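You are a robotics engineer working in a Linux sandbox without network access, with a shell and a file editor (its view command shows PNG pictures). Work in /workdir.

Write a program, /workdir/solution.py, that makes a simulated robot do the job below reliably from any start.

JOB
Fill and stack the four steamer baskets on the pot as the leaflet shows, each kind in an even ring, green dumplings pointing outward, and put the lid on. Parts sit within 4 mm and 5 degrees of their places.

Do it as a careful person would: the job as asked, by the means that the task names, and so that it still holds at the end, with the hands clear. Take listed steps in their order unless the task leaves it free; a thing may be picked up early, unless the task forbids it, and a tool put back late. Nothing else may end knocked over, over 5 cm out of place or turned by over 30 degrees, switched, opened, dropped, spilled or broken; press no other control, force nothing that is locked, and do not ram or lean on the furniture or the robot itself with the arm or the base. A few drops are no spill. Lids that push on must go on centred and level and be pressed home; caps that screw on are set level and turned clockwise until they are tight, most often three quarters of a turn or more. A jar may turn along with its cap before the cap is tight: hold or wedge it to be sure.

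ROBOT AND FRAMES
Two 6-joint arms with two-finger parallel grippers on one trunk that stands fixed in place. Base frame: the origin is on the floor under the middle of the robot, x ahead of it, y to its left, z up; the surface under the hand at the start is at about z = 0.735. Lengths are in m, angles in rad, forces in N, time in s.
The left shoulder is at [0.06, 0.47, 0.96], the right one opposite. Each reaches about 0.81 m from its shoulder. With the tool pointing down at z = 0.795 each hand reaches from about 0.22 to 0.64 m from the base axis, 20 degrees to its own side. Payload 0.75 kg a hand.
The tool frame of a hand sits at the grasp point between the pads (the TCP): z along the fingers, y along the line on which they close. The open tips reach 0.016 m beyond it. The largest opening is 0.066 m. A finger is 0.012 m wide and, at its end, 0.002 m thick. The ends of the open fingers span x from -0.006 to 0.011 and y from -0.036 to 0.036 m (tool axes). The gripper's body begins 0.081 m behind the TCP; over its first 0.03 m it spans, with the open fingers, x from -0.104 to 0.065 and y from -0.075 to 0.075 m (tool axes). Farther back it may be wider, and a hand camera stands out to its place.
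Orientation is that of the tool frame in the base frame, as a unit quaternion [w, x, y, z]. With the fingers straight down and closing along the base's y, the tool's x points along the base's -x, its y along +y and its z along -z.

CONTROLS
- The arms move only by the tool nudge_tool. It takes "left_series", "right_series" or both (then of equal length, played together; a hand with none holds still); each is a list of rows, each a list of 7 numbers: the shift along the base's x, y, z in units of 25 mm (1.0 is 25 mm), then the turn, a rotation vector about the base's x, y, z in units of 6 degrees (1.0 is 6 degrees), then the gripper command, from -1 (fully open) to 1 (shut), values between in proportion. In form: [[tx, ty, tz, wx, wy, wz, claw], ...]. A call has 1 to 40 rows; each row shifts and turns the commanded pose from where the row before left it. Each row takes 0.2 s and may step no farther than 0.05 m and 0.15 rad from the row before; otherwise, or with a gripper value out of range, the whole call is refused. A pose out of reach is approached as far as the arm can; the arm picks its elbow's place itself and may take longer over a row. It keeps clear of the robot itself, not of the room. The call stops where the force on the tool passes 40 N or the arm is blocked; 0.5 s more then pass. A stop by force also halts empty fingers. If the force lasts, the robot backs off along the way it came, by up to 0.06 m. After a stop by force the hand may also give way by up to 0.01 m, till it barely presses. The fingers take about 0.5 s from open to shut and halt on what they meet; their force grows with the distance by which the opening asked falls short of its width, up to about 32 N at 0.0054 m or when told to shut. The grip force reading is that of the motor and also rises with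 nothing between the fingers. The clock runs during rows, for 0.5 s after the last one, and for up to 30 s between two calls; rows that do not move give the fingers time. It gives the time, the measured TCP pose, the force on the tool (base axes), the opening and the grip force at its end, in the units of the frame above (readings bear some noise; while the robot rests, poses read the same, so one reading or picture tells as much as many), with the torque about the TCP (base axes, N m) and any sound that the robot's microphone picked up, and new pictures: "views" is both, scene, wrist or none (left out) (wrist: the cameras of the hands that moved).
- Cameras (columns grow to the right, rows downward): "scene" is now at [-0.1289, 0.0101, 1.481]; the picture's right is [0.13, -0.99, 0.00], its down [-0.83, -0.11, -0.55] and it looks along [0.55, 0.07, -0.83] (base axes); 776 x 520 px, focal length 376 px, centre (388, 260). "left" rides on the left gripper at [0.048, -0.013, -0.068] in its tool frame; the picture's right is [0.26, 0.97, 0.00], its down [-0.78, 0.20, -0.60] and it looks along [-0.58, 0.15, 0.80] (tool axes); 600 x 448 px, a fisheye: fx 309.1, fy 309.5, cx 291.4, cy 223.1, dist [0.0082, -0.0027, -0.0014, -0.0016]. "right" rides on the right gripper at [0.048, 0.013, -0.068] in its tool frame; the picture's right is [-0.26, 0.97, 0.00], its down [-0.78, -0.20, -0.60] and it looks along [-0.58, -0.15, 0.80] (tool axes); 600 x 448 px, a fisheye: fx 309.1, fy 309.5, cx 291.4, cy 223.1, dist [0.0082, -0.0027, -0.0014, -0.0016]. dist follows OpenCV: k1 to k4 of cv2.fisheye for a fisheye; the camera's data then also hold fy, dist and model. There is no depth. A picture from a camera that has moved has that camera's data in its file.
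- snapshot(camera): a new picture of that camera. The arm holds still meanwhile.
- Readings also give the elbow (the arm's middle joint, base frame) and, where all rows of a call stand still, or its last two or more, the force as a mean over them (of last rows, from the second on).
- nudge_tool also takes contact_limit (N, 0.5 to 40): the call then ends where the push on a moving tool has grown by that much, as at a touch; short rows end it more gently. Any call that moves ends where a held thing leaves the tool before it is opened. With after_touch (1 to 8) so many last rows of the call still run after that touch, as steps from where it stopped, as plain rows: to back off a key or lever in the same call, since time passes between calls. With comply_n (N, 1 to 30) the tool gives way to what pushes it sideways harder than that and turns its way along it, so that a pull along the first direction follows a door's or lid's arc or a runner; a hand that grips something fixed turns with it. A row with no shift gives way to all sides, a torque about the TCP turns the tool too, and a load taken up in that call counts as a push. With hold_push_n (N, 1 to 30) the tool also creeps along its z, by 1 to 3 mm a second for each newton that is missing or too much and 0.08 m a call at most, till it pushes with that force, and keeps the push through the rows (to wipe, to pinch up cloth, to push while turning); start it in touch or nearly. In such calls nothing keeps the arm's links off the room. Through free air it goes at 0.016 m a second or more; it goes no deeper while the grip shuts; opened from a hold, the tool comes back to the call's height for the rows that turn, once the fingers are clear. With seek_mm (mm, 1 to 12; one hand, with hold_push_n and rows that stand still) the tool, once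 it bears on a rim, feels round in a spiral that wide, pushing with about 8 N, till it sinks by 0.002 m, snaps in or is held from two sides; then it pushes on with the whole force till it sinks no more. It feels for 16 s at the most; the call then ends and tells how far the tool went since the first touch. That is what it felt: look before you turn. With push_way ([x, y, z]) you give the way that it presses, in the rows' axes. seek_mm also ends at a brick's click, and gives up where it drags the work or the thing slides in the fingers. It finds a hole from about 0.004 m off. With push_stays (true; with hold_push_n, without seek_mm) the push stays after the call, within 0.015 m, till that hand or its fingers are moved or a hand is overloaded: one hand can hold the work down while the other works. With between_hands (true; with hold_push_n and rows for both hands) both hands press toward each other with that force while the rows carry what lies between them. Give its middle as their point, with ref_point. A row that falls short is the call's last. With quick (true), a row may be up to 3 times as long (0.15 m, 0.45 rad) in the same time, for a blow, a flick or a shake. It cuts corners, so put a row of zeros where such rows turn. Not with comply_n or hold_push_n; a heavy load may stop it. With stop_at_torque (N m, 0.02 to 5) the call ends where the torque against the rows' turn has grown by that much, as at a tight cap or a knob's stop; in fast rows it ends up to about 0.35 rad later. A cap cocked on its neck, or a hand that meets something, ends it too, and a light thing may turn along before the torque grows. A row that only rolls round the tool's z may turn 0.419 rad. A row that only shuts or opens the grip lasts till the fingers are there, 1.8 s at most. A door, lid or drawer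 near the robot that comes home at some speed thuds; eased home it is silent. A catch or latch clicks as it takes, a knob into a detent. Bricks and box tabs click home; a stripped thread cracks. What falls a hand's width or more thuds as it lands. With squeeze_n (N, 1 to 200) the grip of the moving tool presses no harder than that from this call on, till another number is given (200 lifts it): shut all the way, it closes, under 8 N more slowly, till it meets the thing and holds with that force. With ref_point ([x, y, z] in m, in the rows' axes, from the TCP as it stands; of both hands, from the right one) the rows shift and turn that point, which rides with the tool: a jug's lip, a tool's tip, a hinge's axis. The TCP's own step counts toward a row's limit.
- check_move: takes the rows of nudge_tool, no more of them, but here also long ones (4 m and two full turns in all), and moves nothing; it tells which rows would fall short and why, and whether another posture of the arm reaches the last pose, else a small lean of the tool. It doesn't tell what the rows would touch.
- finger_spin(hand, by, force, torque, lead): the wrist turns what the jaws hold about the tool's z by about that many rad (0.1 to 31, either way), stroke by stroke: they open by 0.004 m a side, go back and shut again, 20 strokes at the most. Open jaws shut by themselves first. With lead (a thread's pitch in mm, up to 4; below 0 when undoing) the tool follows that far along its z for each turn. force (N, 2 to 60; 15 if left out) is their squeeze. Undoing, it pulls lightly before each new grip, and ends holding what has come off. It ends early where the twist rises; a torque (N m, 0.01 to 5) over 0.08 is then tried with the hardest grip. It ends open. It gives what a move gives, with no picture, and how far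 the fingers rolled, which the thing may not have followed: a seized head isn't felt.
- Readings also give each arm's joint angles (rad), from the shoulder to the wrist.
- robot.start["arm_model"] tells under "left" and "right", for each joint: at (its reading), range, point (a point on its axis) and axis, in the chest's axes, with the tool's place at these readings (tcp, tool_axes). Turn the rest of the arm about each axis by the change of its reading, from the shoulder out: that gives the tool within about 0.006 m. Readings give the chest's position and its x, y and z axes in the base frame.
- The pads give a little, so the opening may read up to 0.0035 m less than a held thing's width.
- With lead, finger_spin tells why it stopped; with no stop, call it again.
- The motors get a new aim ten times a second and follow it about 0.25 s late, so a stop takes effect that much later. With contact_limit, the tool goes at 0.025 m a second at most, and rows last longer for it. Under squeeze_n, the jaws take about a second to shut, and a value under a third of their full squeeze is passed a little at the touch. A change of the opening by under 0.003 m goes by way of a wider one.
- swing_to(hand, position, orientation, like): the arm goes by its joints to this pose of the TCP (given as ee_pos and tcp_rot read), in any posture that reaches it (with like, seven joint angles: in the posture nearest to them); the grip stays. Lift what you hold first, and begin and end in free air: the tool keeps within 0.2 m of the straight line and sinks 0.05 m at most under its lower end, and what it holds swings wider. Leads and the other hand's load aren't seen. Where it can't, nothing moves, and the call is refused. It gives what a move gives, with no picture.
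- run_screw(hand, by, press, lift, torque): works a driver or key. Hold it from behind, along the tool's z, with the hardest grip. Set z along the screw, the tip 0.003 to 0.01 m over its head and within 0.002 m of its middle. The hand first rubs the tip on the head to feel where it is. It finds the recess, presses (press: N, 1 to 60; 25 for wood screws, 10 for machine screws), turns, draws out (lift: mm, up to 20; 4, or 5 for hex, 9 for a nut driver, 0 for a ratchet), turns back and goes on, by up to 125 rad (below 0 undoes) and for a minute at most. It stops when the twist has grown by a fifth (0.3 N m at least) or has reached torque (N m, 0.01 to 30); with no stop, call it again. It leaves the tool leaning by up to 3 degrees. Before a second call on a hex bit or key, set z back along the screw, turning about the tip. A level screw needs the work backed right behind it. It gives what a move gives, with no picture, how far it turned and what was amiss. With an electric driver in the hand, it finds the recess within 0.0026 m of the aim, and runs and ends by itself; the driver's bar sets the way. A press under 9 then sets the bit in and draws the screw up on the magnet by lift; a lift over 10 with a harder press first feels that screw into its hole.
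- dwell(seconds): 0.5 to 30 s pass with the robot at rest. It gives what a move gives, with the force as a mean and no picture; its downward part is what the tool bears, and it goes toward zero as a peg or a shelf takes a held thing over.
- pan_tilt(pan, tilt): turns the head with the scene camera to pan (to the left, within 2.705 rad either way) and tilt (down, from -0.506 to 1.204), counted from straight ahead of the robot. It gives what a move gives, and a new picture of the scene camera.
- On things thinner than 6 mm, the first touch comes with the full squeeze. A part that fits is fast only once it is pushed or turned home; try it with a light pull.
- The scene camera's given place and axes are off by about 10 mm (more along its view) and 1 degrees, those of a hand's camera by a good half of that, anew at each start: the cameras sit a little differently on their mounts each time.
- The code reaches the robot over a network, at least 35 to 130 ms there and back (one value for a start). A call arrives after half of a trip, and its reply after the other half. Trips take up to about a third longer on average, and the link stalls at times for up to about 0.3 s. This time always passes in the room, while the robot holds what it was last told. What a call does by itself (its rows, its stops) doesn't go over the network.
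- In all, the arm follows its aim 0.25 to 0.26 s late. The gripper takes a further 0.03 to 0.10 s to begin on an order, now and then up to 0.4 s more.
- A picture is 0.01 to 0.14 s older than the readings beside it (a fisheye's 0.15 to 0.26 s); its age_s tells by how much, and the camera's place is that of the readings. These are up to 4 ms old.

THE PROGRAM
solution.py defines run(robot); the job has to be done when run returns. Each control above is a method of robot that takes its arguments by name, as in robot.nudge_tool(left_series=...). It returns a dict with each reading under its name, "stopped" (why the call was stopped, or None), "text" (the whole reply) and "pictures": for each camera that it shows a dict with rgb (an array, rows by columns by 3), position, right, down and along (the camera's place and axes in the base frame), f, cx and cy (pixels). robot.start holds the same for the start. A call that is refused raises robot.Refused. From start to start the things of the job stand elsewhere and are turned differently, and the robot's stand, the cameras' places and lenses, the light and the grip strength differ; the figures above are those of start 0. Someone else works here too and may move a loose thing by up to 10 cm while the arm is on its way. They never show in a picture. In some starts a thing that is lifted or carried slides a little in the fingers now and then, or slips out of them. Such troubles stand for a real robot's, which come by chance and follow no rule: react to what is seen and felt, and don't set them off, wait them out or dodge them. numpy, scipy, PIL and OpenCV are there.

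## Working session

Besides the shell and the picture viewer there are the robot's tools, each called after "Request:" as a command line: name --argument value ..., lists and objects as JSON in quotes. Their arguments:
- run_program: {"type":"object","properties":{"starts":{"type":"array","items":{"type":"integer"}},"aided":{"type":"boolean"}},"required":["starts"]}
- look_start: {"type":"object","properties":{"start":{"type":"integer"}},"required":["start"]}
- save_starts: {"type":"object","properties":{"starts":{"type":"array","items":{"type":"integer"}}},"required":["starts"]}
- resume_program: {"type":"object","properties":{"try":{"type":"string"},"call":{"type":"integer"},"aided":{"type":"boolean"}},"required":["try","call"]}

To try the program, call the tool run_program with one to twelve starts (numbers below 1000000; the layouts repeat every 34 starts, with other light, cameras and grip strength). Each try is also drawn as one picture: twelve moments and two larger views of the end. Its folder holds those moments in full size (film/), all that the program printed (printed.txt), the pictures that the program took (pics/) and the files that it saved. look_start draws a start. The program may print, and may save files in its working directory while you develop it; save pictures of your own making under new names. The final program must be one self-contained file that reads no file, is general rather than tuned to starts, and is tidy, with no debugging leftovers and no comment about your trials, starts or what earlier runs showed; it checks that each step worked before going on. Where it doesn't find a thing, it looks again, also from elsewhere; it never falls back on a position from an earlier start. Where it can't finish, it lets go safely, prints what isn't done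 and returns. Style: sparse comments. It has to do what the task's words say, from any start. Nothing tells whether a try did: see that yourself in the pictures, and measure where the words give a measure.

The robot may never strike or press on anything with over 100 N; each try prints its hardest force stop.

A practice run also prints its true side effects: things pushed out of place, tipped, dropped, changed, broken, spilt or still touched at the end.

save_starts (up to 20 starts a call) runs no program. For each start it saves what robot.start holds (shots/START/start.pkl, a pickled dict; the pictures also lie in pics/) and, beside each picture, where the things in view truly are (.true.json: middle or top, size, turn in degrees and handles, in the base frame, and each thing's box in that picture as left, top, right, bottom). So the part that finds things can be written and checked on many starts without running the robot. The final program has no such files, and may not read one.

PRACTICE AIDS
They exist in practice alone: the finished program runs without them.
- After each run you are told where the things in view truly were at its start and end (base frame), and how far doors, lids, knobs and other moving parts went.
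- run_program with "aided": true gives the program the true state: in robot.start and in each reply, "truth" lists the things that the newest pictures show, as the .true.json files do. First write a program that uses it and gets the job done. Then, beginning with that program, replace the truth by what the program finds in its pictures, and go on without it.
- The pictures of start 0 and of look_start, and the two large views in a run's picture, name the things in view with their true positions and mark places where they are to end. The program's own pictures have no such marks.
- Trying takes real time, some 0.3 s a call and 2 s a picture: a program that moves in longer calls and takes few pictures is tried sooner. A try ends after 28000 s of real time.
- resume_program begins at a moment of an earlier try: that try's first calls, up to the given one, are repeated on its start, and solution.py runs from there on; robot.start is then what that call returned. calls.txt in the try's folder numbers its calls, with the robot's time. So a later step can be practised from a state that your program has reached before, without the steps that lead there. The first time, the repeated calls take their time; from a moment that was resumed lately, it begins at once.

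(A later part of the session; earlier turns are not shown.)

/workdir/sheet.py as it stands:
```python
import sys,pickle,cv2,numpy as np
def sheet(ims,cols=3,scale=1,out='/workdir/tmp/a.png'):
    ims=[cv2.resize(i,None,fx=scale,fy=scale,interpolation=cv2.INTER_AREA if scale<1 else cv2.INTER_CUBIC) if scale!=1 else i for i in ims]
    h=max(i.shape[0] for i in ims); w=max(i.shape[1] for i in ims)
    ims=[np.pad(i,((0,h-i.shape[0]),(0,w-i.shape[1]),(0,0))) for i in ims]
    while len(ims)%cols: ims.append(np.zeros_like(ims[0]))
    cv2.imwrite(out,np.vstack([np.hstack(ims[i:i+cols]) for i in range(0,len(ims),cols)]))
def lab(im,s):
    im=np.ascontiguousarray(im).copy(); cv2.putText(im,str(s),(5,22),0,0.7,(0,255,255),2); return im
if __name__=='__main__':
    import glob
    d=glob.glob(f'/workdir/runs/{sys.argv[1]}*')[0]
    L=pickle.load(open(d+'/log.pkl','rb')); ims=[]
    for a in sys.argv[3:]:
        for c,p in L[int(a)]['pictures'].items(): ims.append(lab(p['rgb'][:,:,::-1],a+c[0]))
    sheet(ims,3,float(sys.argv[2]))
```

```bash
cd /workdir; cat src/e_room.py src/t_debug.py; sed -n 1,250p src/f_job.py
```

```text
# ---------------------------------------------------------------- keeping clear

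def block(xs, ys, zs):
    return np.array([(x, y, z) for x in xs for y in ys for z in zs]) / 1000


HAND_BODY = np.vstack([block((-28, 0, 28), range(-78, 79, 26), (-78, -110, -140)),
                       block((-107, -80, -54), (-30, 0, 30), (-78, -110, -140)),
                       block((45, 68), (-33, -11, 11, 33), (-58, -81, -110, -140))])
LEAFLET_LEAN, LEAFLET_TOP, BOX_TOP = 0.5, 1.02, 0.81


def hand_points(width):
    depth = np.linspace(0, 0.09, 10)
    return np.vstack([HAND_BODY] + [
        np.c_[x, side * (width / 2 + y), 0.016 - depth] for side in (-1, 1)
        for x in (-0.0023 - 0.34 * np.minimum(depth, 0.072), 0.0075 + 0.21 * depth)
        for y in (0.09 * depth, 0.0011 + 0.42 * np.minimum(depth, 0.058))])


def tubes(thing):
    """Upright tubes round a thing, as x, y, inner radius, outer radius and top."""
    along = thing.R[:, 0]
    parts = {
        "basket": [(0, 0.072, 0.08, 0.08 * np.sin(thing.tilt))],
        "pot": [(0, 0.072, 0.082, 0), (0.076, -1, 0.027, -0.012), (-0.076, -1, 0.027, -0.012)],
        "lid": [(0, -1, 0.08, 0.008), (0, -1, 0.015, KNOB_TOP)],
        "bun": [(0, -1, 0.023, 0.022), (0, -1, 0.017, 0.033)],
        "cone": [(0, -1, 0.0195, 0.018), (0, -1, 0.015, 0.034)],
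        "dumpling": [(shift, -1, 0.0135, 0.027) for shift in (-0.012, 0, 0.012)],
        "purse": [(0, -1, 0.0175, 0.031)],
    }[thing.kind]
    return [(*(thing.p + shift * along)[:2], inner, outer, thing.p[2] + top) for shift, inner, outer, top in parts]


def outside(*gaps):
    """Signed distance from a body that is bounded by surfaces at these signed distances."""
    return np.linalg.norm(np.maximum(gaps, 0), axis=0) + np.minimum(np.max(gaps, 0), 0)


class Room:
    """What stands on the table, and the ways round it."""

    def __init__(self):
        self.things = []
        self.field = None

    def of_kind(self, *kinds):
        return [thing for thing in self.things if thing.kind in kinds]

    def distances(self, points, skip=()):
        x, y, z = points.T
        gaps = [z - MAT + 0.008]
        if self.field:
            leaflet = (self.field.back - x) * np.cos(LEAFLET_LEAN) + (z - MAT) * np.sin(LEAFLET_LEAN)
            gaps += [outside(leaflet, y - self.field.left, z - LEAFLET_TOP),
                     outside(y - self.field.right + 0.008, z - BOX_TOP)]
        shapes = [tube for thing in self.things if thing not in skip for tube in tubes(thing)]
        if shapes:
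            cx, cy, inner, outer, top = np.array(shapes).T[:, :, None]
            radius = np.hypot(x - cx, y - cy)
            gaps += list(outside(np.maximum(radius - outer, inner - radius), z - top))
        return np.min(gaps, 0)

    def gap(self, arm, q, points, skip, p=None):
        """How far the points of the tool and the forearm stay from everything."""
        here, R, _, pivots = arm.hand(q)
        shift = 0 if p is None else p - here
        links = np.vstack([np.linspace(pivots[2], pivots[4], 8), np.linspace(pivots[4], here - 0.14 * R[:, 2], 3)])
        gaps = self.distances(np.vstack([links, here + points @ R.T]) + shift, skip)
        return min(gaps[:len(links)].min() - 0.04, gaps[len(links):].min())

    def choose(self, arm, options, points, skip=()):
        """Of options (cost, poses, ...), the cheapest one whose poses are in reach and clear, or None."""
        best, least = None, np.inf
        for option in sorted(options, key=lambda option: option[0]):
            if option[0] >= least:
                break
            aims = [arm.joints(*pose) for pose in option[1]]
            if any(q is None for q in aims):
                continue
            gap = min(self.gap(arm, q, points, skip) for q in aims)
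            cost = option[0] + 150 * max(0.01 - gap, 0) + 0.04 * abs(aims[0][5] - arm.q[5]) + \
                2 * max(abs(aims[-1][5]) - 2.8, 0) + 3 * max(0.35 - aims[-1][4], 0)
            if gap > 0.0005 and cost < least:
                best, least = option, cost
        return best

    def route(self, arm, p, R):
        """Poses that lead to this one, straight or over what is in the way."""
        points = hand_points(max(arm.width, arm.opening))
        if arm.held:
            points = np.vstack([points, arm.held.body()[::3]])
        goal = arm.joints(p, R)
        if goal is None:
            raise Mishap(f"a place is out of the {arm.side} arm's reach")
        wanted = min(0.018, self.gap(arm, arm.q, points, ()), self.gap(arm, goal, points, ())) - 0.002
        routes = [[(p, R)]] + [[arm.pulled_in(at_height(arm.p, z), arm.R), arm.pulled_in(at_height(p, z), R), (p, R)]
                               for z in np.arange(max(arm.p[2], p[2]), 1.2, 0.02)]
        best, widest = None, min(0.003, wanted)
        for poses in routes:
            stations = [(arm.p, arm.q)] + [(pose[0], arm.joints(*pose)) for pose in poses]
            if any(q is None for _, q in stations):
                continue
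            gap = min(self.gap(arm, qa + (qb - qa) * share, points, (), a + (b - a) * share)
                      for (a, qa), (b, qb) in zip(stations, stations[1:])
                      for share in np.linspace(0, 1, int(np.linalg.norm(b - a) / 0.015 + np.abs(qb - qa).max() / 0.2) + 2))
            if gap >= wanted:
                return poses
            if gap > widest:
                best, widest = poses, gap
        if best is None:
            raise Mishap(f"the {arm.side} arm has no clear way")
        return best




# ======== debugging tail
import os, pickle, time, traceback, functools
_LOG = []; _T = dict(t=0, calls=0, pics=0, depth=0, truth=None)
def _say(s): open('trace.txt', 'a').write('%6.0f c%d %s%s\n' % (_T['t'], _T['calls'], '  ' * _T['depth'], s))
def _f(x): return ' '.join('%.1f' % v for v in np.ravel(x))
def _d(a):
    if isinstance(a, Thing): return '%s(%s y%.1f t%.1f)' % (a.kind, _f(a.p * 1000), np.degrees(a.yaw), np.degrees(a.tilt))
    if isinstance(a, Arm): return a.side[0]
    if isinstance(a, View): return 'v%s' % getattr(a, 'no', '?')
    if isinstance(a, (list, tuple)) and len(a) < 6: return '[' + ','.join(map(_d, a)) + ']'
    if isinstance(a, np.ndarray): return _f(a * 1000) if a.size == 3 else '..'
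    if isinstance(a, float): return '%.3f' % a
    return str(a)[:30] if not isinstance(a, (list, tuple)) else '[%d]' % len(a)
class _Robot:
    def __init__(s, r): s.r = r; s.start = r.start; s.Refused = r.Refused
    def __getattr__(s, n):
        if n.startswith('__') or n == 'r': raise AttributeError(n)
        def call(**k):
            o = getattr(s.r, n)(**k); _T['calls'] += 1; _T['t'] = o.get('t', _T['t'])
            if o.get('truth'): _T['truth'] = o['truth']; pickle.dump((_T['calls'], o['truth']), open('truth.pkl', 'ab'))
            if o.get('stopped') or 'sound' in str(o.get('text', '')).lower() or o.get('sound'): _say('!! %s | %s' % (o.get('stopped'), o.get('sound') or ''))
            for p in (o.get('pictures') or {}).values(): p['no'] = _T['calls']
            return o
        return call
    def __getstate__(s): return {'x': 1}
_vi = View.__init__
def _view_init(s, picture, pose=None): _vi(s, picture, pose); s.no = picture.get('no'); s.picture = picture
View.__init__ = _view_init
def _keep(v, things, tag):
    os.makedirs('dbg', exist_ok=True)
    pickle.dump(dict(pic=dict(v.picture, rgb=cv2.imencode('.png', v.rgb)[1]), pose=(v.eye, v.axes), hidden=cv2.imencode('.png', v.hidden.astype(np.uint8))[1], things=[(t.kind, t.p, t.R) for t in things]), open('dbg/%04d_%s.pkl' % (v.no, tag), 'wb'))
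_refine = refine
def refine(views, guess, *a, **k):
    f = _refine(views, guess, *a, **k); _T['fit'] = f; _T['view'] = views[0]
    import sys
    who = sys._getframe(1).f_code.co_name
    if who in ('spot', 'pick_vessel', 'place', '<genexpr>') and len(views) == 1:
        _say('fit v%s %s q%.2f s%.2f d[%s] t%.1f' % (views[0].no, guess.kind, f.quality, f.seen, _f((f.thing.p - guess.p) * 1000), np.degrees(f.thing.tilt))); _keep(views[0], [guess, f.thing], who.strip('<>'))
    return f
def _wrap(cls, name):
    fn = getattr(cls, name)
    @functools.wraps(fn)
    def w(self, *a, **k):
        _say('%s %s' % (name, ' '.join(_d(x) for x in a))); _T['depth'] += 1
        try: r = fn(self, *a, **k)
        except Exception as e: _say('EXC %r' % e); raise
        finally: _T['depth'] -= 1
        if name == 'look_down_on': _say('  -> ' + _d(a[0])); _T['last'] = r
        if name == 'check_hold': h = a[0].held; _say('  -> %s rot[%s]' % (_f(h.p * 1000), _f(np.degrees(rotvec(h.R @ _T['held'].R.T)))) + ' was ' + _f(_T['held'].p * 1000))
        if name == 'take': _T['held'] = a[0].held; _say('  -> width %.1f' % (a[0].width * 1000))
        if name == 'inspect':
            sl = self.slots(a[0]); _keep(_T['last'], self.filling + [self.stack[-1]], 'inspect')
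            _say('  -> %s ' % (r[0],) + ' | '.join('%s %.1f' % (_f((p.p - s.p) * 1000), np.degrees(wrap(p.yaw - s.yaw, np.pi))) for p in self.filling for s in [min(sl, key=lambda s: apart(s.p, p.p))]))
        if name == 'note_food': _keep(a[0][0], r, 'food'); _say('  -> ' + ' '.join('%s%d' % (k, sum(p.kind == k for p in r)) for k in FOOD))
        return r
    setattr(cls, name, w)
for _n in 'survey note_food look_down_on check_hold take let_go pick put_down inspect place pick_vessel put_vessel move_vessel drag_pot recover'.split():
    if hasattr(Job, _n): _wrap(Job, _n)
_move = Arm.move
def _mv(self, *poses, **k):
    c = _T['calls']
    try: return _move(self, *poses, **k)
    finally: _say('mv %s n%d to %s err[%s] rot%.1f F[%s] w%.1f q4,5,6[%s] calls%d' % (self.side[0], len(poses), _f(poses[-1][0] * 1000), _f((self.p - poses[-1][0]) * 1000), np.degrees(np.linalg.norm(rotvec(self.R @ poses[-1][1].T))), ' '.join('%.0f' % x for x in self.force), self.width * 1000, _f(self.q[3:]), _T['calls'] - c))
Arm.move = _mv
def _state(job):
    import io
    class P(pickle.Pickler):
        def persistent_id(s, o): return o.__name__ if isinstance(o, type) and o.__name__ in ('Job', 'Arm', 'Head', 'Room', 'Thing', 'Field', '_Robot') else 'view' if isinstance(o, View) else None
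    b = io.BytesIO(); P(b).dump(job); return b.getvalue()
def run(robot):
    robot = _Robot(robot); cfg = CONFIG; first = 0
    if cfg.get('resume'):
        class U(pickle.Unpickler):
            def persistent_load(s, n): return None if n == 'view' else globals()[n]
        import io
        first, _T['calls'], blob = cfg['resume']; job = U(io.BytesIO(blob)).load()
        job.robot = job.left.robot = job.right.robot = job.head.robot = robot
    else: job = Job(robot)
    steps = list(job.steps())
    try:
        for done, (name, step) in enumerate(steps):
            if done < first: continue
            if done >= cfg.get('until', 99): break
            _say('==== %d %s' % (done, name)); pickle.dump((done, _T['calls'], _state(job)), open('state%d.pkl' % done, 'wb'))
            step()
        else: print('DONE', round(_T['t']))
        pickle.dump((done, _T['calls'], _state(job)), open('state%d.pkl' % done, 'wb')) if done == cfg.get('until') else job.finish()
    except Exception as e:
        _say(traceback.format_exc()); print('FAILED at', name, repr(e))
# ---------------------------------------------------------------- the job

PARK = {"left": np.array([0.33, 0.56, 1.1]), "right": np.array([0.33, -0.48, 1.1])}
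HEAD_POSES = [(0.12, 0.92), (0.3, 0.85), (-0.1, 0.98)]
GRIP = np.array([0.002, 0, 0.010])  # the point between the pads that holds, in the tool frame
WALL_OPENING = 0.028
YAWS = np.arange(24) * np.pi / 12


def gripping(point, R):
    return point - R @ GRIP, R


def raised(pose, height):
    return pose[0] + height * UP, pose[1]


def level(yaw):
    return turn(yaw * UP)


class Job:
    def __init__(self, robot):
        self.robot = robot
        self.left, self.right, self.head = Arm(robot, "left"), Arm(robot, "right"), Head(robot)
        self.room = Room()
        self.pot = self.lid = None
        self.baskets = []  # not yet on the pot
        self.stack = []  # the pot and what is on it
        self.filling = []  # the pieces in the top basket

    # ------------------------------------------------------------ moving

    def go(self, arm, p, R, **options):
        arm.move(*self.room.route(arm, p, R), **options)

    def park(self, arm):
        if np.linalg.norm(arm.p - PARK[arm.side]) > 0.02:
            self.go(arm, PARK[arm.side], facing(0))

    def descend(self, arm, above, pose, within=0.001):
        """Goes down from above to the pose, and makes sure that nothing held the hand up."""
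        arm.move(*self.room.route(arm, *above), pose, pace=0.02, within=within)
        if np.linalg.norm(arm.p - pose[0]) > 0.005:
            raise Mishap(f"something is in the {arm.side} hand's way")

    def take(self, arm, thing, narrowest, widest, squeeze):
        arm.set_fingers(0, squeeze_n=squeeze)
        if not narrowest < arm.width < widest:
            arm.set_fingers(min(arm.width + 0.01, OPEN) if arm.width > widest else widest)
            raise Mishap(f"the {arm.side} hand missed the {thing.kind}")
        arm.held = thing.seen_from(arm.p, arm.R)
        arm.load, arm.grip = thing, arm.width
        self.room.things.remove(thing)

    def let_go(self, arm, opening):
        thing, placed = arm.load, arm.held.moved(arm.p, arm.R)
        thing.p, thing.R = placed.p, placed.R
        arm.held = None
        arm.set_fingers(min(opening, OPEN))
        self.room.things.append(thing)

    def recover(self):
        """Forgets what has left the fingers and draws the hands up."""
        for arm in (self.left, self.right):
            arm.play([np.zeros(6)])
            if arm.held and arm.width < 0.5 * arm.grip:
                arm.load.p = at_height(arm.held.moved(arm.p, arm.R).p, MAT + HEIGHT.get(arm.load.kind, 0))
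                arm.load.R, arm.held = np.eye(3), None
                self.room.things.append(arm.load)
            if np.linalg.norm(arm.p - PARK[arm.side]) > 0.02:
                arm.move(arm.pulled_in(arm.p + 0.06 * UP, arm.R), pace=0.02)
        if self.right.held:
            self.put_down(self.right)
        self.park(self.right)

    def persist(self, step, *arguments, tries=5):
        for attempt in range(tries):
            try:
                if attempt:
                    self.recover()
                return step(*arguments)
            except (Mishap, self.robot.Refused) as mishap:
                print(f"{step.__name__}: {mishap}")
                last = mishap
        raise GiveUp(str(last))

    # ------------------------------------------------------------ looking

    def survey(self):
        """Finds the things and calibrates the arms and cameras on them."""
        for arm in (self.left, self.right):
            arm.move((PARK[arm.side], facing(0)))
        for pan, tilt in HEAD_POSES:
            self.robot.pan_tilt(pan=pan, tilt=tilt)
            overview = self.head.shoot()
            view = self.head.view(overview)
            pots = [pot for pot in find_vessels([view], "pot") if handle_angle(view, pot)[1] > 0.4]
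            lids = find_vessels([view], "lid")
            if pots and lids and len(find_vessels([view], "basket")) >= 3:
                break
        else:
            raise Mishap("the pot, the lid and the baskets aren't all in sight")
        cells = find_field(view, lids[0], pots[0]).cells & (GRID[..., 1] < pots[0].p[1])

        def landmarks(view):
            return find_vessels([view], "basket")[:4] + find_vessels([view], "lid")[:1] + \
                [piece for kind in ("cone", "dumpling", "purse") for piece in find_food(view, kind, cells)]

        marks, shots = landmarks(view), [overview]
        for arm, kinds, heights in ((self.left, ["basket"], (0.95, 1.04)), (self.right, FOOD, (0.89, 0.96))):
            middle = np.mean([mark.p for mark in marks if mark.kind in kinds], 0)
            heading = arm.heading(middle)
            middle = arm.shoulder + min(apart(middle, arm.shoulder), 0.43) * way(heading)
            poses = [(at_height(middle - 0.075 * way(heading + roll), heights[k % 2]), facing(heading + roll))
                     for k, roll in enumerate((2.3, 1.15, 0, -1.15, -2.3))]
            towards = arm.heading(lids[0].p)
            poses.append(arm.pulled_in(at_height(lids[0].p - 0.04 * way(towards), 0.9), facing(towards)))
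            own = []
            for pose in poses:
                arm.move(pose)
                own.append(arm.shoot())
            arm.eye, arm.eye_axes, quality = locate_eye([shot.picture for shot in own], arm.eye, arm.eye_axes, arm.width)
            arm.move((PARK[arm.side], facing(0)))
            if quality < 0.6:
                raise Mishap(f"the {arm.side} camera doesn't show the fingers")
            shots += own
        if min(calibrate(shots, marks, landmarks).values()) < 8:
            raise Mishap("the cameras don't agree")
        for arm in (self.left, self.right):
            arm.play([np.zeros(6)])
        view = self.head.view(overview)
        self.left_views = [view] + [self.left.view(shot) for shot in shots if shot.source is self.left]
        self.baskets = find_vessels(self.left_views, "basket")[:4]
        if len(self.baskets) < 4:
            raise Mishap("not all baskets are in sight")
        self.pot, self.lid = (refine([view], thing, resting(thing.kind)).thing for thing in
                              (min(find_vessels([view], old.kind) or [old], key=lambda new: apart(new.p, old.p))
                               for old in (pots[0], lids[0])))
        self.pot.R = level(handle_angle(view, self.pot)[0])
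        for basket in self.baskets:
            fitted = refine(self.left_views, basket, resting("basket", 0.01, 0.1)).thing
            yaw = max((slat_angle(view, fitted) for view in self.left_views), key=lambda found: found[1])[0]
            yaw = max((yaw, yaw + np.pi), key=lambda yaw: lacing(self.left_views, fitted, yaw))
            basket.p, basket.R = fitted.p, fitted.R @ level(yaw - fitted.yaw)
        self.stack = [self.pot]
        self.room.field = find_field(view, self.lid, self.pot)
        self.room.things = [self.pot, self.lid] + self.baskets
        self.note_food([view])

    def note_food(self, views):
        """Replaces what is known of the loose food by what the views show."""
        cells = self.room.field.cells
        vessels = self.room.of_kind(*CIRCLES)
        for vessel in vessels:
            cells = cells & ~cells_near(vessel.p, 0.085)
            for view in views:
                view.hide(vessel.body()[::3])
        found = []
        for view in views:
            ground = disc_colour(view, np.array([self.room.field.front + 0.15, self.room.field.right + 0.2, MAT]), 0, 0.13)
            found += [piece for kind in FOOD for piece in find_food(view, kind, cells, MAT, ground)
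                      if all(apart(piece.p, other.p) > 0.03 for other in found)]
        for piece in found:
            piece.p = refine([views[0]], Thing(piece.kind, at_height(piece.p, MAT), piece.R), resting(piece.kind)).thing.p
        self.room.things = vessels + self.filling + found
        return found

    def loose_pieces(self, kind):
        self.park(self.right)
        pieces = [piece for piece in self.note_food([self.head.view()]) if piece.kind == kind]
        field = self.room.field
        for arm, x, y in ((self.right, 0.1, field.right + 0.15), (self.right, 0.1, field.right + 0.35),
                          (self.left, 0.08, self.pot.p[1] - 0.15), (self.left, 0.08, self.pot.p[1] + 0.2)):
            if pieces:
                break
            self.go(arm, *arm.pulled_in(np.array([field.front + x, y, 0.97]), facing(0)))
            view = arm.view()
            self.park(arm)
            pieces = [piece for piece in self.note_food([view, self.head.view()]) if piece.kind == kind]
        if not pieces:
            raise Mishap(f"no {kind} is in sight")
        return pieces

    def spot(self, view, thing):
        """Corrects a thing's place by the view, even if it was moved; False if it doesn't show."""
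        tight = resting(thing.kind, 0.0007) if thing.kind in FOOD else resting(thing.kind, 0.003, 0.03)
        fit = refine([view], thing, tight)
        if fit.quality < 0.8:
            fit = max(fit, search(view, thing, 0.025, tight), key=lambda fit: fit.quality * fit.good)
        if fit.quality < 0.8:
            loose = refine([view], fit.thing, resting(thing.kind, 0.008, 0.12))
            fit = loose if loose.quality > fit.quality + 0.1 else fit
        if not fit.good or (thing.kind in CIRCLES and not looks_right(view, fit.thing)):
            found = find_food(view, thing.kind, cells_near(thing.p, 0.14), thing.p[2]) if thing.kind in FOOD else \
                find_vessels([view], thing.kind, thing.p[2]) + find_vessels([view], thing.kind)
            others = [other for other in self.room.of_kind(thing.kind) if other is not thing]
            found = [new for new in found if all(np.linalg.norm(new.p - other.p) > 0.025 for other in others)]
            if not found:
                return False
            fit = refine([view], min(found, key=lambda new: apart(new.p, thing.p)), tight)
        thing.p = fit.thing.p
        thing.R = fit.thing.R @ level(wrap(thing.yaw - fit.thing.yaw, np.pi) * 0 if thing.kind == "dumpling"
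                                      else thing.yaw - fit.thing.yaw)
        return True

    def look_down_on(self, vessel, height=0.09):
        """A view of the vessel from above by the left hand, by which its place is corrected."""
        arm = self.left
        for extra in (0, 0, 0.07, 0):
            options = []
            for yaw in YAWS:
                p = vessel.p - 0.02 * way(yaw) + (height + extra) * UP
                pose = arm.pulled_in(p, facing(yaw))
                short = p - pose[0]
                options.append((30 * np.linalg.norm(short) - 25 * short @ way(yaw), [pose]))
            plan = self.room.choose(arm, options, hand_points(OPEN))
            if plan is None:
                continue
            arm.aim_fingers(OPEN)
            self.go(arm, *plan[1][0])
            view, before = arm.view(), vessel.p
            if not self.spot(view, vessel):
                self.park(arm)
                self.spot(self.head.view(), vessel)
            elif np.linalg.norm(vessel.p - before) < 0.025:
                if vessel.kind == "basket":
                    yaw, clearness = slat_angle(view, vessel)
                    if clearness > 0.7 and not self.filling:
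                        vessel.R = vessel.R @ level(wrap(yaw - vessel.yaw, np.pi))
                return view
        raise Mishap(f"the {vessel.kind} isn't in sight")

    def check_hold(self, arm, view):
        """Corrects where the held thing sits in the fingers."""
        kind = arm.held.kind
        spread = (0.004, 0.001, 0.003, 0.02, 0.06, 0.1 * (kind == "dumpling")) if kind in FOOD else \
            (0.004, 0.004, 0.004, 0.06, 0.06, 0)
        freedom = np.kron(np.eye(2), arm.R) @ np.diag(spread)
        guess = arm.held.moved(arm.p, arm.R)
        fit = max((refine([view], guess, freedom * slack, reaches) for slack, reaches in
                   ((1, (10, 6, 4, 2, 2)), (3, (30, 20, 12, 8, 4, 2, 2)))), key=lambda fit: round(fit.quality, 1))
        if fit.quality > 0.5:
            arm.held = fit.thing.seen_from(arm.p, arm.R)

    # ------------------------------------------------------------ food

    def grasp_plan(self, arm, piece):
        """How to take a piece: cost, poses above it and at it, and the opening."""
        inside = piece in self.filling
```

```bash
cd /workdir; sed -n 250,640p src/f_job.py
```

```text
        inside = piece in self.filling
        leans = np.arange(0, 1, 0.05) if arm is self.right else [0]
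        yaws = YAWS if piece.kind != "dumpling" else piece.yaw + (YAWS if arm is self.right else np.array([0, np.pi]))
        for margin in (0.008,) if inside else (0.02, 0.01):
            options = []
            for yaw in yaws:
                askew = abs(np.sin(yaw - piece.yaw)) * (piece.kind == "dumpling")
                for lean in leans:
                    if askew < 0.9 and (lean == 0 or np.cos(yaw - arm.heading(piece.p)) > 0.4):
                        pose = gripping(piece.p + (0.01 + 0.004 * np.sin(lean)) * UP, facing(yaw, lean))
                        above = pose[0] + 0.056 * UP - 0.02 * np.sin(lean) * way(yaw), pose[1]
                        options.append((3 * lean + 2 * askew, [above, pose]))
            opening = min(FOOD[piece.kind].width + margin, OPEN)
            plan = self.room.choose(arm, options, hand_points(opening), [piece])
            if plan:
                askew = abs(plan[1][1][1][:, 1] @ piece.R[:, 0]) * (piece.kind == "dumpling")
                return plan[0], plan[1], opening + 0.015 * askew
        return None

    def pick(self, arm, piece):
        for _ in range(3):
            plan = self.grasp_plan(arm, piece)
            if plan is None:
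                break
            arm.aim_fingers(plan[2])
            self.go(arm, *plan[1][0])
            before = piece.p
            if not self.spot(arm.view(), piece):
                raise Mishap(f"the {piece.kind} isn't where it was")
            plan = self.grasp_plan(arm, piece)
            if plan and np.linalg.norm(piece.p - before) < 0.015:
                above, pose = plan[1]
                self.descend(arm, above, pose)
                yaw = bearing(pose[1][:, 1]) - np.pi / 2
                piece.R = piece.R @ level(yaw - piece.yaw - wrap(yaw - piece.yaw, np.pi) * (piece.kind == "dumpling"))
                width = FOOD[piece.kind].width
                self.take(arm, piece, width - 0.009, 0.048 if piece.kind == "dumpling" else width + 0.004, 20)
                arm.held.p[1] = 0
                if piece in self.filling:
                    self.filling.remove(piece)
                return arm.move(above, pace=0.025)
        raise Mishap(f"the {arm.side} hand can't get at the {piece.kind}")

    def release_plan(self, arm, places, height):
        """Of places (cost, point, yaw) for the held piece, the poses above the best one and at it."""
        held = arm.held
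        options = []
        for cost, point, yaw in places:
            R = level(yaw) @ held.R.T
            pose = point + 0.0007 * UP - R @ held.p, R
            options.append((cost, [raised(pose, height), pose]))
        plan = self.room.choose(arm, options, hand_points(arm.width + 0.009))
        if plan is None:
            raise Mishap(f"there is no room to put the {held.kind} down")
        return plan[1]

    def put_down(self, arm):
        """Stands the held piece on a free spot of the mat that both arms reach."""
        cells = GRID[::4, ::4].reshape(-1, 3) + MAT * UP
        reach = np.max([np.hypot(*(cells - each.shoulder)[:, :2].T) for each in (self.left, self.right)], 0)
        cells, reach = (part[(reach < 0.572) & (cells[:, 0] > self.room.field.front + 0.04)] for part in (cells, reach))
        free = np.min([np.hypot(*(cells - thing.p)[:, :2].T) - (0.16 if thing.kind in CIRCLES else 0.03)
                       for thing in self.room.things], 0)
        costs = 60 * np.maximum(0.06 - free, 0) + 10 * reach + 30 * np.maximum(self.room.field.front + 0.06 - cells[:, 0], 0)
        places = [(costs[k], cells[k], yaw) for k in np.argsort(costs)[:12:3] for yaw in YAWS]
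        above, pose = self.release_plan(arm, places, 0.05)
        self.go(arm, *above)
        arm.move(pose, pace=0.02, within=0.0015)
        self.let_go(arm, arm.width + 0.016)
        arm.load.p, arm.load.R = at_height(arm.load.p, MAT), level(arm.load.yaw)
        arm.move(above)

    def fetch(self, kind):
        """Takes a piece into the left hand, by way of the right one if it lies too far."""
        pieces = self.loose_pieces(kind)
        piece = next((piece for piece in pieces if self.grasp_plan(self.left, piece)), None)
        if piece is None:
            pieces.sort(key=lambda piece: apart(piece.p, self.right.shoulder))
            piece = next((piece for piece in pieces if self.grasp_plan(self.right, piece)), pieces[0])
            self.pick(self.right, piece)
            self.put_down(self.right)
            self.park(self.right)
        self.pick(self.left, piece)

    def slots(self, kind):
        """The places of the ring in the top basket; the first lies square to the pot's handles."""
        food = FOOD[kind]
        angles = self.pot.yaw + np.pi / 2 + np.arange(food.count) * 2 * np.pi / food.count
        return [Thing(kind, self.stack[-1].p - FLOOR * UP + food.ring * way(angle), level(angle)) for angle in angles]

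    def inspect(self, kind):
        """Looks into the top basket; returns the numbers of the empty slots and the pieces that sit wrongly."""
        basket = self.stack[-1]
        view = self.look_down_on(basket)
        slots = self.slots(kind)
        fits = [search(view, slot, 0.012, resting(kind, 0.0007)) for slot in slots]
        found = distinct([fit for fit in fits if fit.quality > 0.65 and fit.seen > 0.5], 0.02)
        ground = disc_colour(view, basket.p, 0.074, 0.078) - RIM_OVER_MAT
        found += [piece for piece in find_food(view, kind, cells_near(basket.p, 0.07), basket.p[2] - FLOOR, ground)
                  if all(apart(piece.p, other.p) > 0.022 for other in found)]
        self.room.things = [thing for thing in self.room.things if thing not in self.filling] + found
        self.filling = found

        def fills(piece, slot):
            askew = abs(wrap(piece.yaw - slot.yaw, np.pi)) * (kind == "dumpling")
            return apart(piece.p, slot.p) < 0.0024 and askew < 0.055

        return [k for k, slot in enumerate(slots) if not any(fills(piece, slot) for piece in found)], \
            [piece for piece in found if not any(fills(piece, slot) for slot in slots)]

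    def place(self, kind, number):
        arm, basket = self.left, self.stack[-1]

        def plan():
            slot = self.slots(kind)[number]
            turns = (0, np.pi) if kind == "dumpling" else np.r_[np.linspace(-0.45, 0.45, 7), np.pi]
            places = [(min(abs(off), 0.5), slot.p, slot.yaw + np.pi + off) for off in turns]
            return self.release_plan(arm, places, FLOOR + 0.016)

        self.go(arm, *plan()[0])
        view = arm.view()
        self.check_hold(arm, view)
        view.hide(arm.held.moved(arm.p, arm.R).body()[::5])
        fit = refine([view], basket, resting("basket", 0.002, 0.01))
        if fit.quality > 0.55:
            basket.p = fit.thing.p
        above, pose = plan()
        arm.move(*self.room.route(arm, *above), within=0.002)
        self.descend(arm, above, pose, 0.0008)
        self.let_go(arm, arm.width + 0.009)
        self.filling.append(arm.load)
        arm.move(above, pace=0.02)

    def fill(self, kind):
        empty, wrong = range(FOOD[kind].count), []

        def next_piece():
            nonlocal empty, wrong
            if not self.left.held:
                if self.unsure:
                    empty, wrong = self.inspect(kind)
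                self.unsure = True
                if not empty:
                    return
                if wrong:
                    self.pick(self.left, wrong[0])
                else:
                    self.fetch(kind)
            slots, here = self.slots(kind), self.left.held.moved(self.left.p, self.left.R).p
            self.place(kind, min(empty, key=lambda k: apart(slots[k].p, here)))
            empty, wrong = self.inspect(kind)
            self.unsure = False

        self.unsure = False
        for _ in range(FOOD[kind].count + 8):
            if not empty:
                return
            self.persist(next_piece)
        raise GiveUp(f"the {kind}s don't sit in their places")

    # ------------------------------------------------------------ vessels

    def seat(self, vessel, host):
        """Where a basket or the lid sits on the host, or on the mat if the host is a point."""
        if isinstance(host, Thing):
            return host.p + (HEIGHT[vessel.kind] - FOOT) * UP
        return at_height(host, MAT + HEIGHT[vessel.kind])

    def vessel_plan(self, vessel, seat, yaws):
        """A grasp that also allows putting the vessel on the seat: the poses above it and at it."""
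        if vessel.kind == "lid":
            grasps = [gripping((KNOB_TOP - 0.014) * UP, facing(yaw)) for yaw in YAWS]
        else:
            grasps = [gripping(0.076 * way(angle) - 0.02 * UP, facing(angle + sense * np.pi / 2))
                      for angle in YAWS for sense in (-1, 1)]
        options = []
        for p, R in grasps:
            pose = vessel.p + vessel.R @ p, vessel.R @ R
            above = pose[0] + 0.05 * vessel.R[:, 2], pose[1]
            for yaw in yaws:
                end = seat + level(yaw) @ p, level(yaw) @ R
                reach = max(apart(each[0], self.left.shoulder) for each in (pose, end))
                options.append((3 * reach, [above, pose, raised(end, 0.03), end]))
        opening = 0.046 if vessel.kind == "lid" else WALL_OPENING
        skip = [thing for thing in self.room.things if apart(thing.p, vessel.p) < 0.03]
        plan = self.room.choose(self.left, options, hand_points(opening), skip)
        return plan and (plan[1][0], plan[1][1], opening)

    def pick_vessel(self, vessel, seat, yaws):
        arm = self.left
        self.look_down_on(vessel)
        for _ in range(3):
            plan = self.vessel_plan(vessel, seat, yaws)
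            if plan is None:
                break
            arm.aim_fingers(plan[2])
            self.go(arm, *plan[0])
            before = Thing(vessel.kind, vessel.p, vessel.R)
            fit = refine([arm.view()], vessel, resting(vessel.kind, 0.002, 0.01), (12, 8, 5, 3, 2))
            if fit.quality < 0.6 or apart(fit.thing.p, vessel.p) > 0.008:
                self.look_down_on(vessel)
                continue
            vessel.p = fit.thing.p
            above, pose = ((p + vessel.p - before.p, R) for p, R in plan[:2])
            self.descend(arm, above, pose)
            self.take(arm, vessel, *((0.018, 0.034) if vessel.kind == "lid" else (0.003, 0.012)), 200)
            return arm.move(raised(pose, 0.03), pace=0.012)
        raise Mishap(f"the left hand can't get at the {vessel.kind}")

    def put_vessel(self, host, yaws):
        arm = self.left
        vessel = arm.load

        def plan():
            options = []
            for yaw in yaws:
                R = level(yaw) @ arm.held.R.T
                pose = self.seat(vessel, host) - R @ arm.held.p, R
                options.append((apart(pose[0], arm.shoulder), [raised(pose, 0.022), pose]))
            best = self.room.choose(arm, options, hand_points(arm.width + 0.016))
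            if best is None:
                raise Mishap(f"there is no way to put the {vessel.kind} down")
            return best[1]

        self.go(arm, *plan()[0])
        self.check_hold(arm, arm.view())
        above, pose = plan()
        arm.move(*self.room.route(arm, *above), raised(pose, FOOT + 0.003), pace=0.015, within=0.0007)
        arm.move(raised(pose, -0.001), pace=0.004)
        self.let_go(arm, arm.width + 0.016)
        arm.move(arm.pulled_in(pose[0] + 0.045 * UP, pose[1]), pace=0.02)

    def move_vessel(self, vessel, host, yaw=None):
        """Puts a basket or the lid on the host, and makes sure that it sits level and centred."""
        yaws = YAWS[::3] if yaw is None else [yaw]
        if not self.left.held:
            if isinstance(host, Thing) and apart(vessel.p, host.p) > 0.1:
                self.look_down_on(host)
            self.pick_vessel(vessel, self.seat(vessel, host), yaws)
        self.put_vessel(host, yaws)
        self.look_down_on(vessel)
        miss = vessel.p - self.seat(vessel, host)
        if isinstance(host, Thing) and (np.hypot(*miss[:2]) > 0.003 or miss[2] > 0.002 or vessel.tilt > 0.025):
            raise Mishap(f"the {vessel.kind} doesn't sit in the {host.kind}")
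        if yaw is not None and abs(wrap(vessel.yaw - yaw)) > 0.06:
            raise Mishap(f"the {vessel.kind} sits askew")

    def drag_pot(self, goal):
        """Draws the pot, which is too heavy to lift, over the mat to where the left arm can work above it."""
        arm, pot = self.left, self.pot
        if not arm.held:
            self.look_down_on(pot)
            if apart(pot.p, goal) < 0.012:
                return True
            options = []
            for angle in YAWS:
                for sense in (-1, 1):
                    for lean in (0, 0.06, 0.12, 0.18):
                        R = turn(lean * way(angle + np.pi / 2)) @ facing(angle + sense * np.pi / 2)
                        pose = gripping(pot.p + 0.076 * way(angle) - 0.014 * UP, R)
                        if abs(np.sin(angle - pot.yaw)) > 0.55:
                            cost = 5 * lean - way(angle) @ unit(goal - pot.p)
                            options.append((cost, [(pose[0] - 0.04 * R[:, 2], R), pose, (pose[0] + goal - pot.p, R)]))
            plan = self.room.choose(arm, options, hand_points(WALL_OPENING), [pot])
            if plan is None:
                raise Mishap("the left hand can't get at the pot")
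            arm.aim_fingers(WALL_OPENING)
            self.go(arm, *plan[1][0])
            self.descend(arm, *plan[1][:2], 0.002)
            self.take(arm, pot, 0.001, 0.014, 200)
        start = arm.held.moved(arm.p, arm.R)
        outline = np.vstack([0.076 * compass(24) - 0.06 * UP, 0.082 * compass(24) - 0.012 * UP] +
                            [np.array([(0.098, 0.022, -0.022), (0.098, -0.022, -0.022)]) * [end, 1, 1] for end in (-1, 1)])
        outline = outline @ start.R.T

        def cost(via):
            path = np.vstack([np.linspace(start.p, via, 12)[2:], np.linspace(via, goal, 12)])
            gaps = self.room.distances((path[:, None] + outline).reshape(-1, 3)).reshape(len(path), -1).min(1)
            return apart(start.p, via) + apart(via, goal) + 20 * np.maximum(0.015 - gaps, 0).mean()

        ticks = np.linspace(-0.5, 0.5, 11) * apart(start.p, goal)
        via = min(((start.p + goal) / 2 + (x, y, 0) for x in ticks for y in ticks), key=cost)
        p, R = arm.p, arm.R
        arm.move(*((at_height(p + point - start.p, p[2]), R) for point in (via, goal)), pace=0.012)
        self.let_go(arm, WALL_OPENING)
        pot.p, pot.R = at_height(pot.p, MAT + HEIGHT["pot"]), level(pot.yaw)
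        arm.move((arm.p - 0.05 * R[:, 2], R), pace=0.02)
        return False

    def free_spot(self, cells, keep):
        """Of the cells, the one that is most worth keep's score among those clear of the other vessels."""
        return min(cells, key=keep)

    def make_room(self):
        """Clears a spot near the left arm and the mat between the arms, and brings the pot to that spot."""
        first = min(self.baskets, key=lambda basket: apart(basket.p, self.lid.p))
        spot = at_height(first.p, self.pot.p[2])
        hosts = [basket for basket in self.baskets if basket is not first and basket.tilt < 0.04]
        for vessel, order in ((first, self.pot.p), (self.lid, self.left.shoulder)):
            hosts.sort(key=lambda host: apart(host.p, order))
            host = next((host for host in hosts if self.vessel_plan(vessel, self.seat(vessel, host), YAWS[::3])), None)
            if host is None:
                raise GiveUp(f"there is no place to set the {vessel.kind} aside")
            self.persist(self.move_vessel, vessel, host)
            hosts.remove(host)

        def cost(p):
            ends = [p + end * 0.02 * self.pot.R[:, 0] for end in (-1, 1)]
            gap = min(apart(end, basket.p) for end in ends for basket in self.baskets) - 0.162
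            return apart(p, spot) + 5 * max(0.022 - gap, 0) + 5 * max(apart(p, self.left.shoulder) - 0.435, 0)

        ticks = np.arange(-0.06, 0.061, 0.005)
        goal = min((spot + (x, y, 0) for x in ticks for y in ticks), key=cost)
        for _ in range(4):
            if self.persist(self.drag_pot, goal):
                break
        if apart(self.pot.p, self.left.shoulder) > 0.46:
            raise GiveUp("the pot doesn't come within reach")
        yaw, clearness = handle_angle(self.look_down_on(self.pot, 0.13), self.pot)
        if clearness < 0.3:
            self.park(self.left)
            yaw = handle_angle(self.head.view(), self.pot)[0]
        self.pot.R = level(wrap(yaw + np.pi / 2, np.pi) - np.pi / 2)

    def add_basket(self):
        def covered(basket):
            return any(apart(other.p, basket.p) < 0.1 and other.p[2] > basket.p[2] + 0.008
                       for other in self.baskets + [self.lid])

        if all(covered(basket) for basket in self.baskets):
            ticks = np.arange(-0.1, 0.26, 0.01)
            spots = [self.pot.p + (x, y + 0.1, 0) for x in ticks for y in ticks]

            def cost(p):
                gap = min(apart(p, thing.p) - 0.16 - 0.03 * (thing is self.pot) for thing in self.baskets + [self.pot])
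                behind = 0.45 - abs(self.left.heading(p) - self.left.heading(self.pot.p))
                return apart(p, self.left.shoulder) + 20 * max(0.02 - gap, 0) + 2 * max(behind, 0) + \
                    20 * max(self.room.field.front + 0.09 - p[0], 0) + 20 * max(p[1] - self.pot.p[1] - 0.17, 0)

            self.persist(self.move_vessel, self.lid, min(spots, key=cost))
        basket = min((basket for basket in self.baskets if not covered(basket)),
                     key=lambda basket: self.left.heading(basket.p))
        self.persist(self.move_vessel, basket, self.stack[-1], self.pot.yaw)
        self.baskets.remove(basket)
        self.cover(basket)

    def cover(self, vessel):
        self.room.things = [thing for thing in self.room.things if thing not in self.filling]
        self.filling = []
        self.stack.append(vessel)

    def put_lid_on(self):
        self.persist(self.move_vessel, self.lid, self.stack[-1])
        self.cover(self.lid)

    def steps(self):
        yield "finding the things", lambda: self.persist(self.survey, tries=3)
        yield "bringing the pot within reach", self.make_room
        for kind in FOOD:
            yield f"the basket for the {kind}s", self.add_basket
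            yield f"the {kind}s", lambda kind=kind: self.fill(kind)
        yield "the lid", self.put_lid_on

    def finish(self):
        for arm in (self.right, self.left):
            self.park(arm)


def run(robot):
    job = Job(robot)
    steps = list(job.steps())
    for done, (_, step) in enumerate(steps):
        try:
            step()
        except (GiveUp, Mishap, robot.Refused) as reason:
            print(f"Stopped ({reason}). Not done: " + ", ".join(name for name, _ in steps[done:]))
            break
    else:
        print("All four baskets are filled and stacked, and the lid is on.")
    job.finish()
```

```bash
cd /workdir; cat dev.py dv.py r1.py; ls runs; ls runs/011_start0 | head -30
```

```text
import pickle,sys,types,glob,time
import numpy as np, cv2
from sheet import sheet,lab
np.set_printoptions(precision=4, suppress=True, linewidth=200)
_src=''.join(open(f).read() for f in sorted(glob.glob('/workdir/src/[a-s]_*.py')))
S=types.ModuleType('S'); sys.modules['S']=S; exec(compile(_src,'S','exec'),S.__dict__)
globals().update({k:v for k,v in S.__dict__.items() if not k.startswith('__')})
STARTS=(0,4,9,16,20,24,27)
def load(s,run='010'):
    D=pickle.load(open(f'/workdir/runs/{run}_start{s}/log.pkl','rb')); r=types.SimpleNamespace(start=D['start'])
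    return {a:S.Arm(r,a) for a in ('left','right')},[l for l in D['log'] if 'pic' in l]
def show(v,things=(),scale=1,pts=(),mask=True,gamma=0.7):
    im=(255*(v.rgb[:,:,::-1]/255.)**gamma).astype(np.uint8)
    if mask: im[v.hidden>0.5,0]=120
    im=cv2.resize(im,None,fx=scale,fy=scale,interpolation=cv2.INTER_CUBIC)
    for i,P in enumerate([v.project(t.outline(v.eye)[0]) for t in things]+list(pts)):
        c=[(255,0,255),(255,255,0),(0,0,255),(0,255,0)][i%4]
        for p in P:
            if np.all(np.abs(p)<3000): cv2.circle(im,(int(round(((p[0]+.5)*scale-.5)*4)),int(round(((p[1]+.5)*scale-.5)*4))),3,c,-1,cv2.LINE_AA,2)
    return im
NAME={'frozen white bun':'bun','frozen yellow corn cone':'cone','frozen green dumpling':'dumpling','frozen pink rice purse':'purse','bamboo steamer basket':'basket','steamer pot':'pot'}
def truths(L):
    out=[]
    for l in L:
        for t in l.get('truth') or []:
            k=NAME.get(t['name'],'lid' if 'lid' in t['name'] else t['name']); c=t.get('centre') or t.get('top')
            p=np.array([c[0],c[1],t['foot_top_z'][0 if k in S.FOOD else 1]])
            if not any(u.kind==k and S.apart(u.p,p)<0.005 for u in out): out.append(S.Thing(k,p,S.turn(np.radians(t.get('yaw',0))*S.UP))); out[-1].raw=t
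    return out
def calibrated(s,run='010',verbose=False):
    A,P=load(s,run); H=S.Head(None); pic=P[0]['pic']
    shots=[S.Shot(H,pic,(np.array(pic['position']),S.camera_axes(pic)))]+[S.Shot(A[l['side']],l['pic'],l['q'],l['width']) for l in P[1:]]
    for a,arm in A.items(): arm.eye,arm.eye_axes,_=S.locate_eye([x.picture for x in shots if x.source is arm],arm.eye,arm.eye_axes,0.066)
    v=H.view(shots[0]); G=S.GRID
    al=(G[...,0]>0.25)&(G[...,0]<0.72)&(G[...,1]>-0.45)&(G[...,1]<0.05)
    al=S.find_field(v,S.find_vessels([v],'lid')[:1][0],S.find_vessels([v],'pot')[0]).cells&(G[...,1]<0.1)
    def detect(v): return S.find_vessels([v],'basket')[:4]+S.find_vessels([v],'lid')[:1]+[f for k in ('cone','dumpling','purse') for f in S.find_food(v,k,al)]
    marks=detect(v); n=S.calibrate([x for x,l in zip(shots,P) if l['tag'] in('scene','cal')],marks,detect)
    if verbose: print(s,len(marks),list(n.values()),end=' ')
    return A,H,shots,marks,P
from dev import *
def kept(f):
    D=pickle.load(open(f,'rb')); pic=dict(D['pic'],rgb=cv2.imdecode(D['pic']['rgb'],1)); v=View(pic,D['pose']); v.hidden=cv2.imdecode(D['hidden'],0).astype(np.float32)
    return v,[Thing(*t) for t in D['things']]
if __name__=='__main__':
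    d=glob.glob(f'/workdir/runs/{sys.argv[1]}')[0]; sc=float(sys.argv[2]); ims=[]
    for n in sys.argv[3:]:
        for f in sorted(glob.glob(f'{d}/dbg/{int(n):04d}_*.pkl' if n.isdigit() else f'{d}/dbg/*_{n}.pkl')):
            v,T=kept(f); ims.append(lab(show(v,T[1:] if len(T)==2 and T[0].kind==T[1].kind else T,sc,mask=False),f.split('/')[-1][:-4]))
    sheet(ims,min(len(ims),int(1900/ims[0].shape[1])))
from dv import *
def trace_truth(d):
    f=open(d+'/truth.pkl','rb'); out={}
    while True:
        try: c,t=pickle.load(f); out[c]=t
        except EOFError: return out
if __name__=='__main__':
    d='runs/011_start0'; TT=trace_truth(d)
    for n in (77,85,87,89):
        v,T=kept(f'{d}/dbg/{n:04d}_spot.pkl'); a,c=handle_angle(v,T[1]); print(n,round(np.degrees(a),1),round(c,2))
    ims=[]
    for f in sorted(glob.glob(d+'/dbg/*')):
        v,T=kept(f); tag=f.split('/')[-1][:-4]
        if T[0].kind!='bun' or 'food' in tag: continue
        if 'inspect' in tag:
            b=refine([v],T[-1],resting('basket',0.003,0.03)).thing; fs=[search(v,Thing('bun',at_height(t.p,b.p[2]-FLOOR)),0.012,resting('bun',0.0007)) for t in T[:-1]]
            tr=truths([dict(truth=TT[int(tag[:4])])]); tb=max([t for t in tr if t.kind=='basket'],key=lambda t:t.p[2])
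            print(tag,[(round(float(x.quality),2),((x.thing.p-b.p)*1000).round(1).tolist()) for x in fs],'true',[((t.p-tb.p)*1000).round().tolist() for t in tr if t.kind=='bun' and t.p[2]>0.8]); ims.append(show(v,[x.thing for x in fs],1,mask=False)[:300,100:450])
        else:
            x=refine([v],T[0],np.array([.004,.004,.003,.02,.02,0])); print(tag,round(x.quality,2),((x.thing.p-T[0].p)*1000).round(1)); ims.append(show(v,[x.thing],1,mask=False)[:300,100:450])
    sheet(ims,5)
002_start1
004_start0
005_start0
006_start0
007_start0
008_start11
008_start12
008_start5
009_start0
009_start1
009_start13
009_start16
009_start2
009_start20
009_start24
009_start27
009_start3
009_start33
009_start4
009_start9
010_start0
010_start16
010_start20
010_start24
010_start27
010_start4
010_start9
011_start0
calls.txt
dbg
film
film.png
pics
printed.txt
solution.py
state0.pkl
state1.pkl
state2.pkl
state3.pkl
state4.pkl
trace.txt
truth.pkl
```

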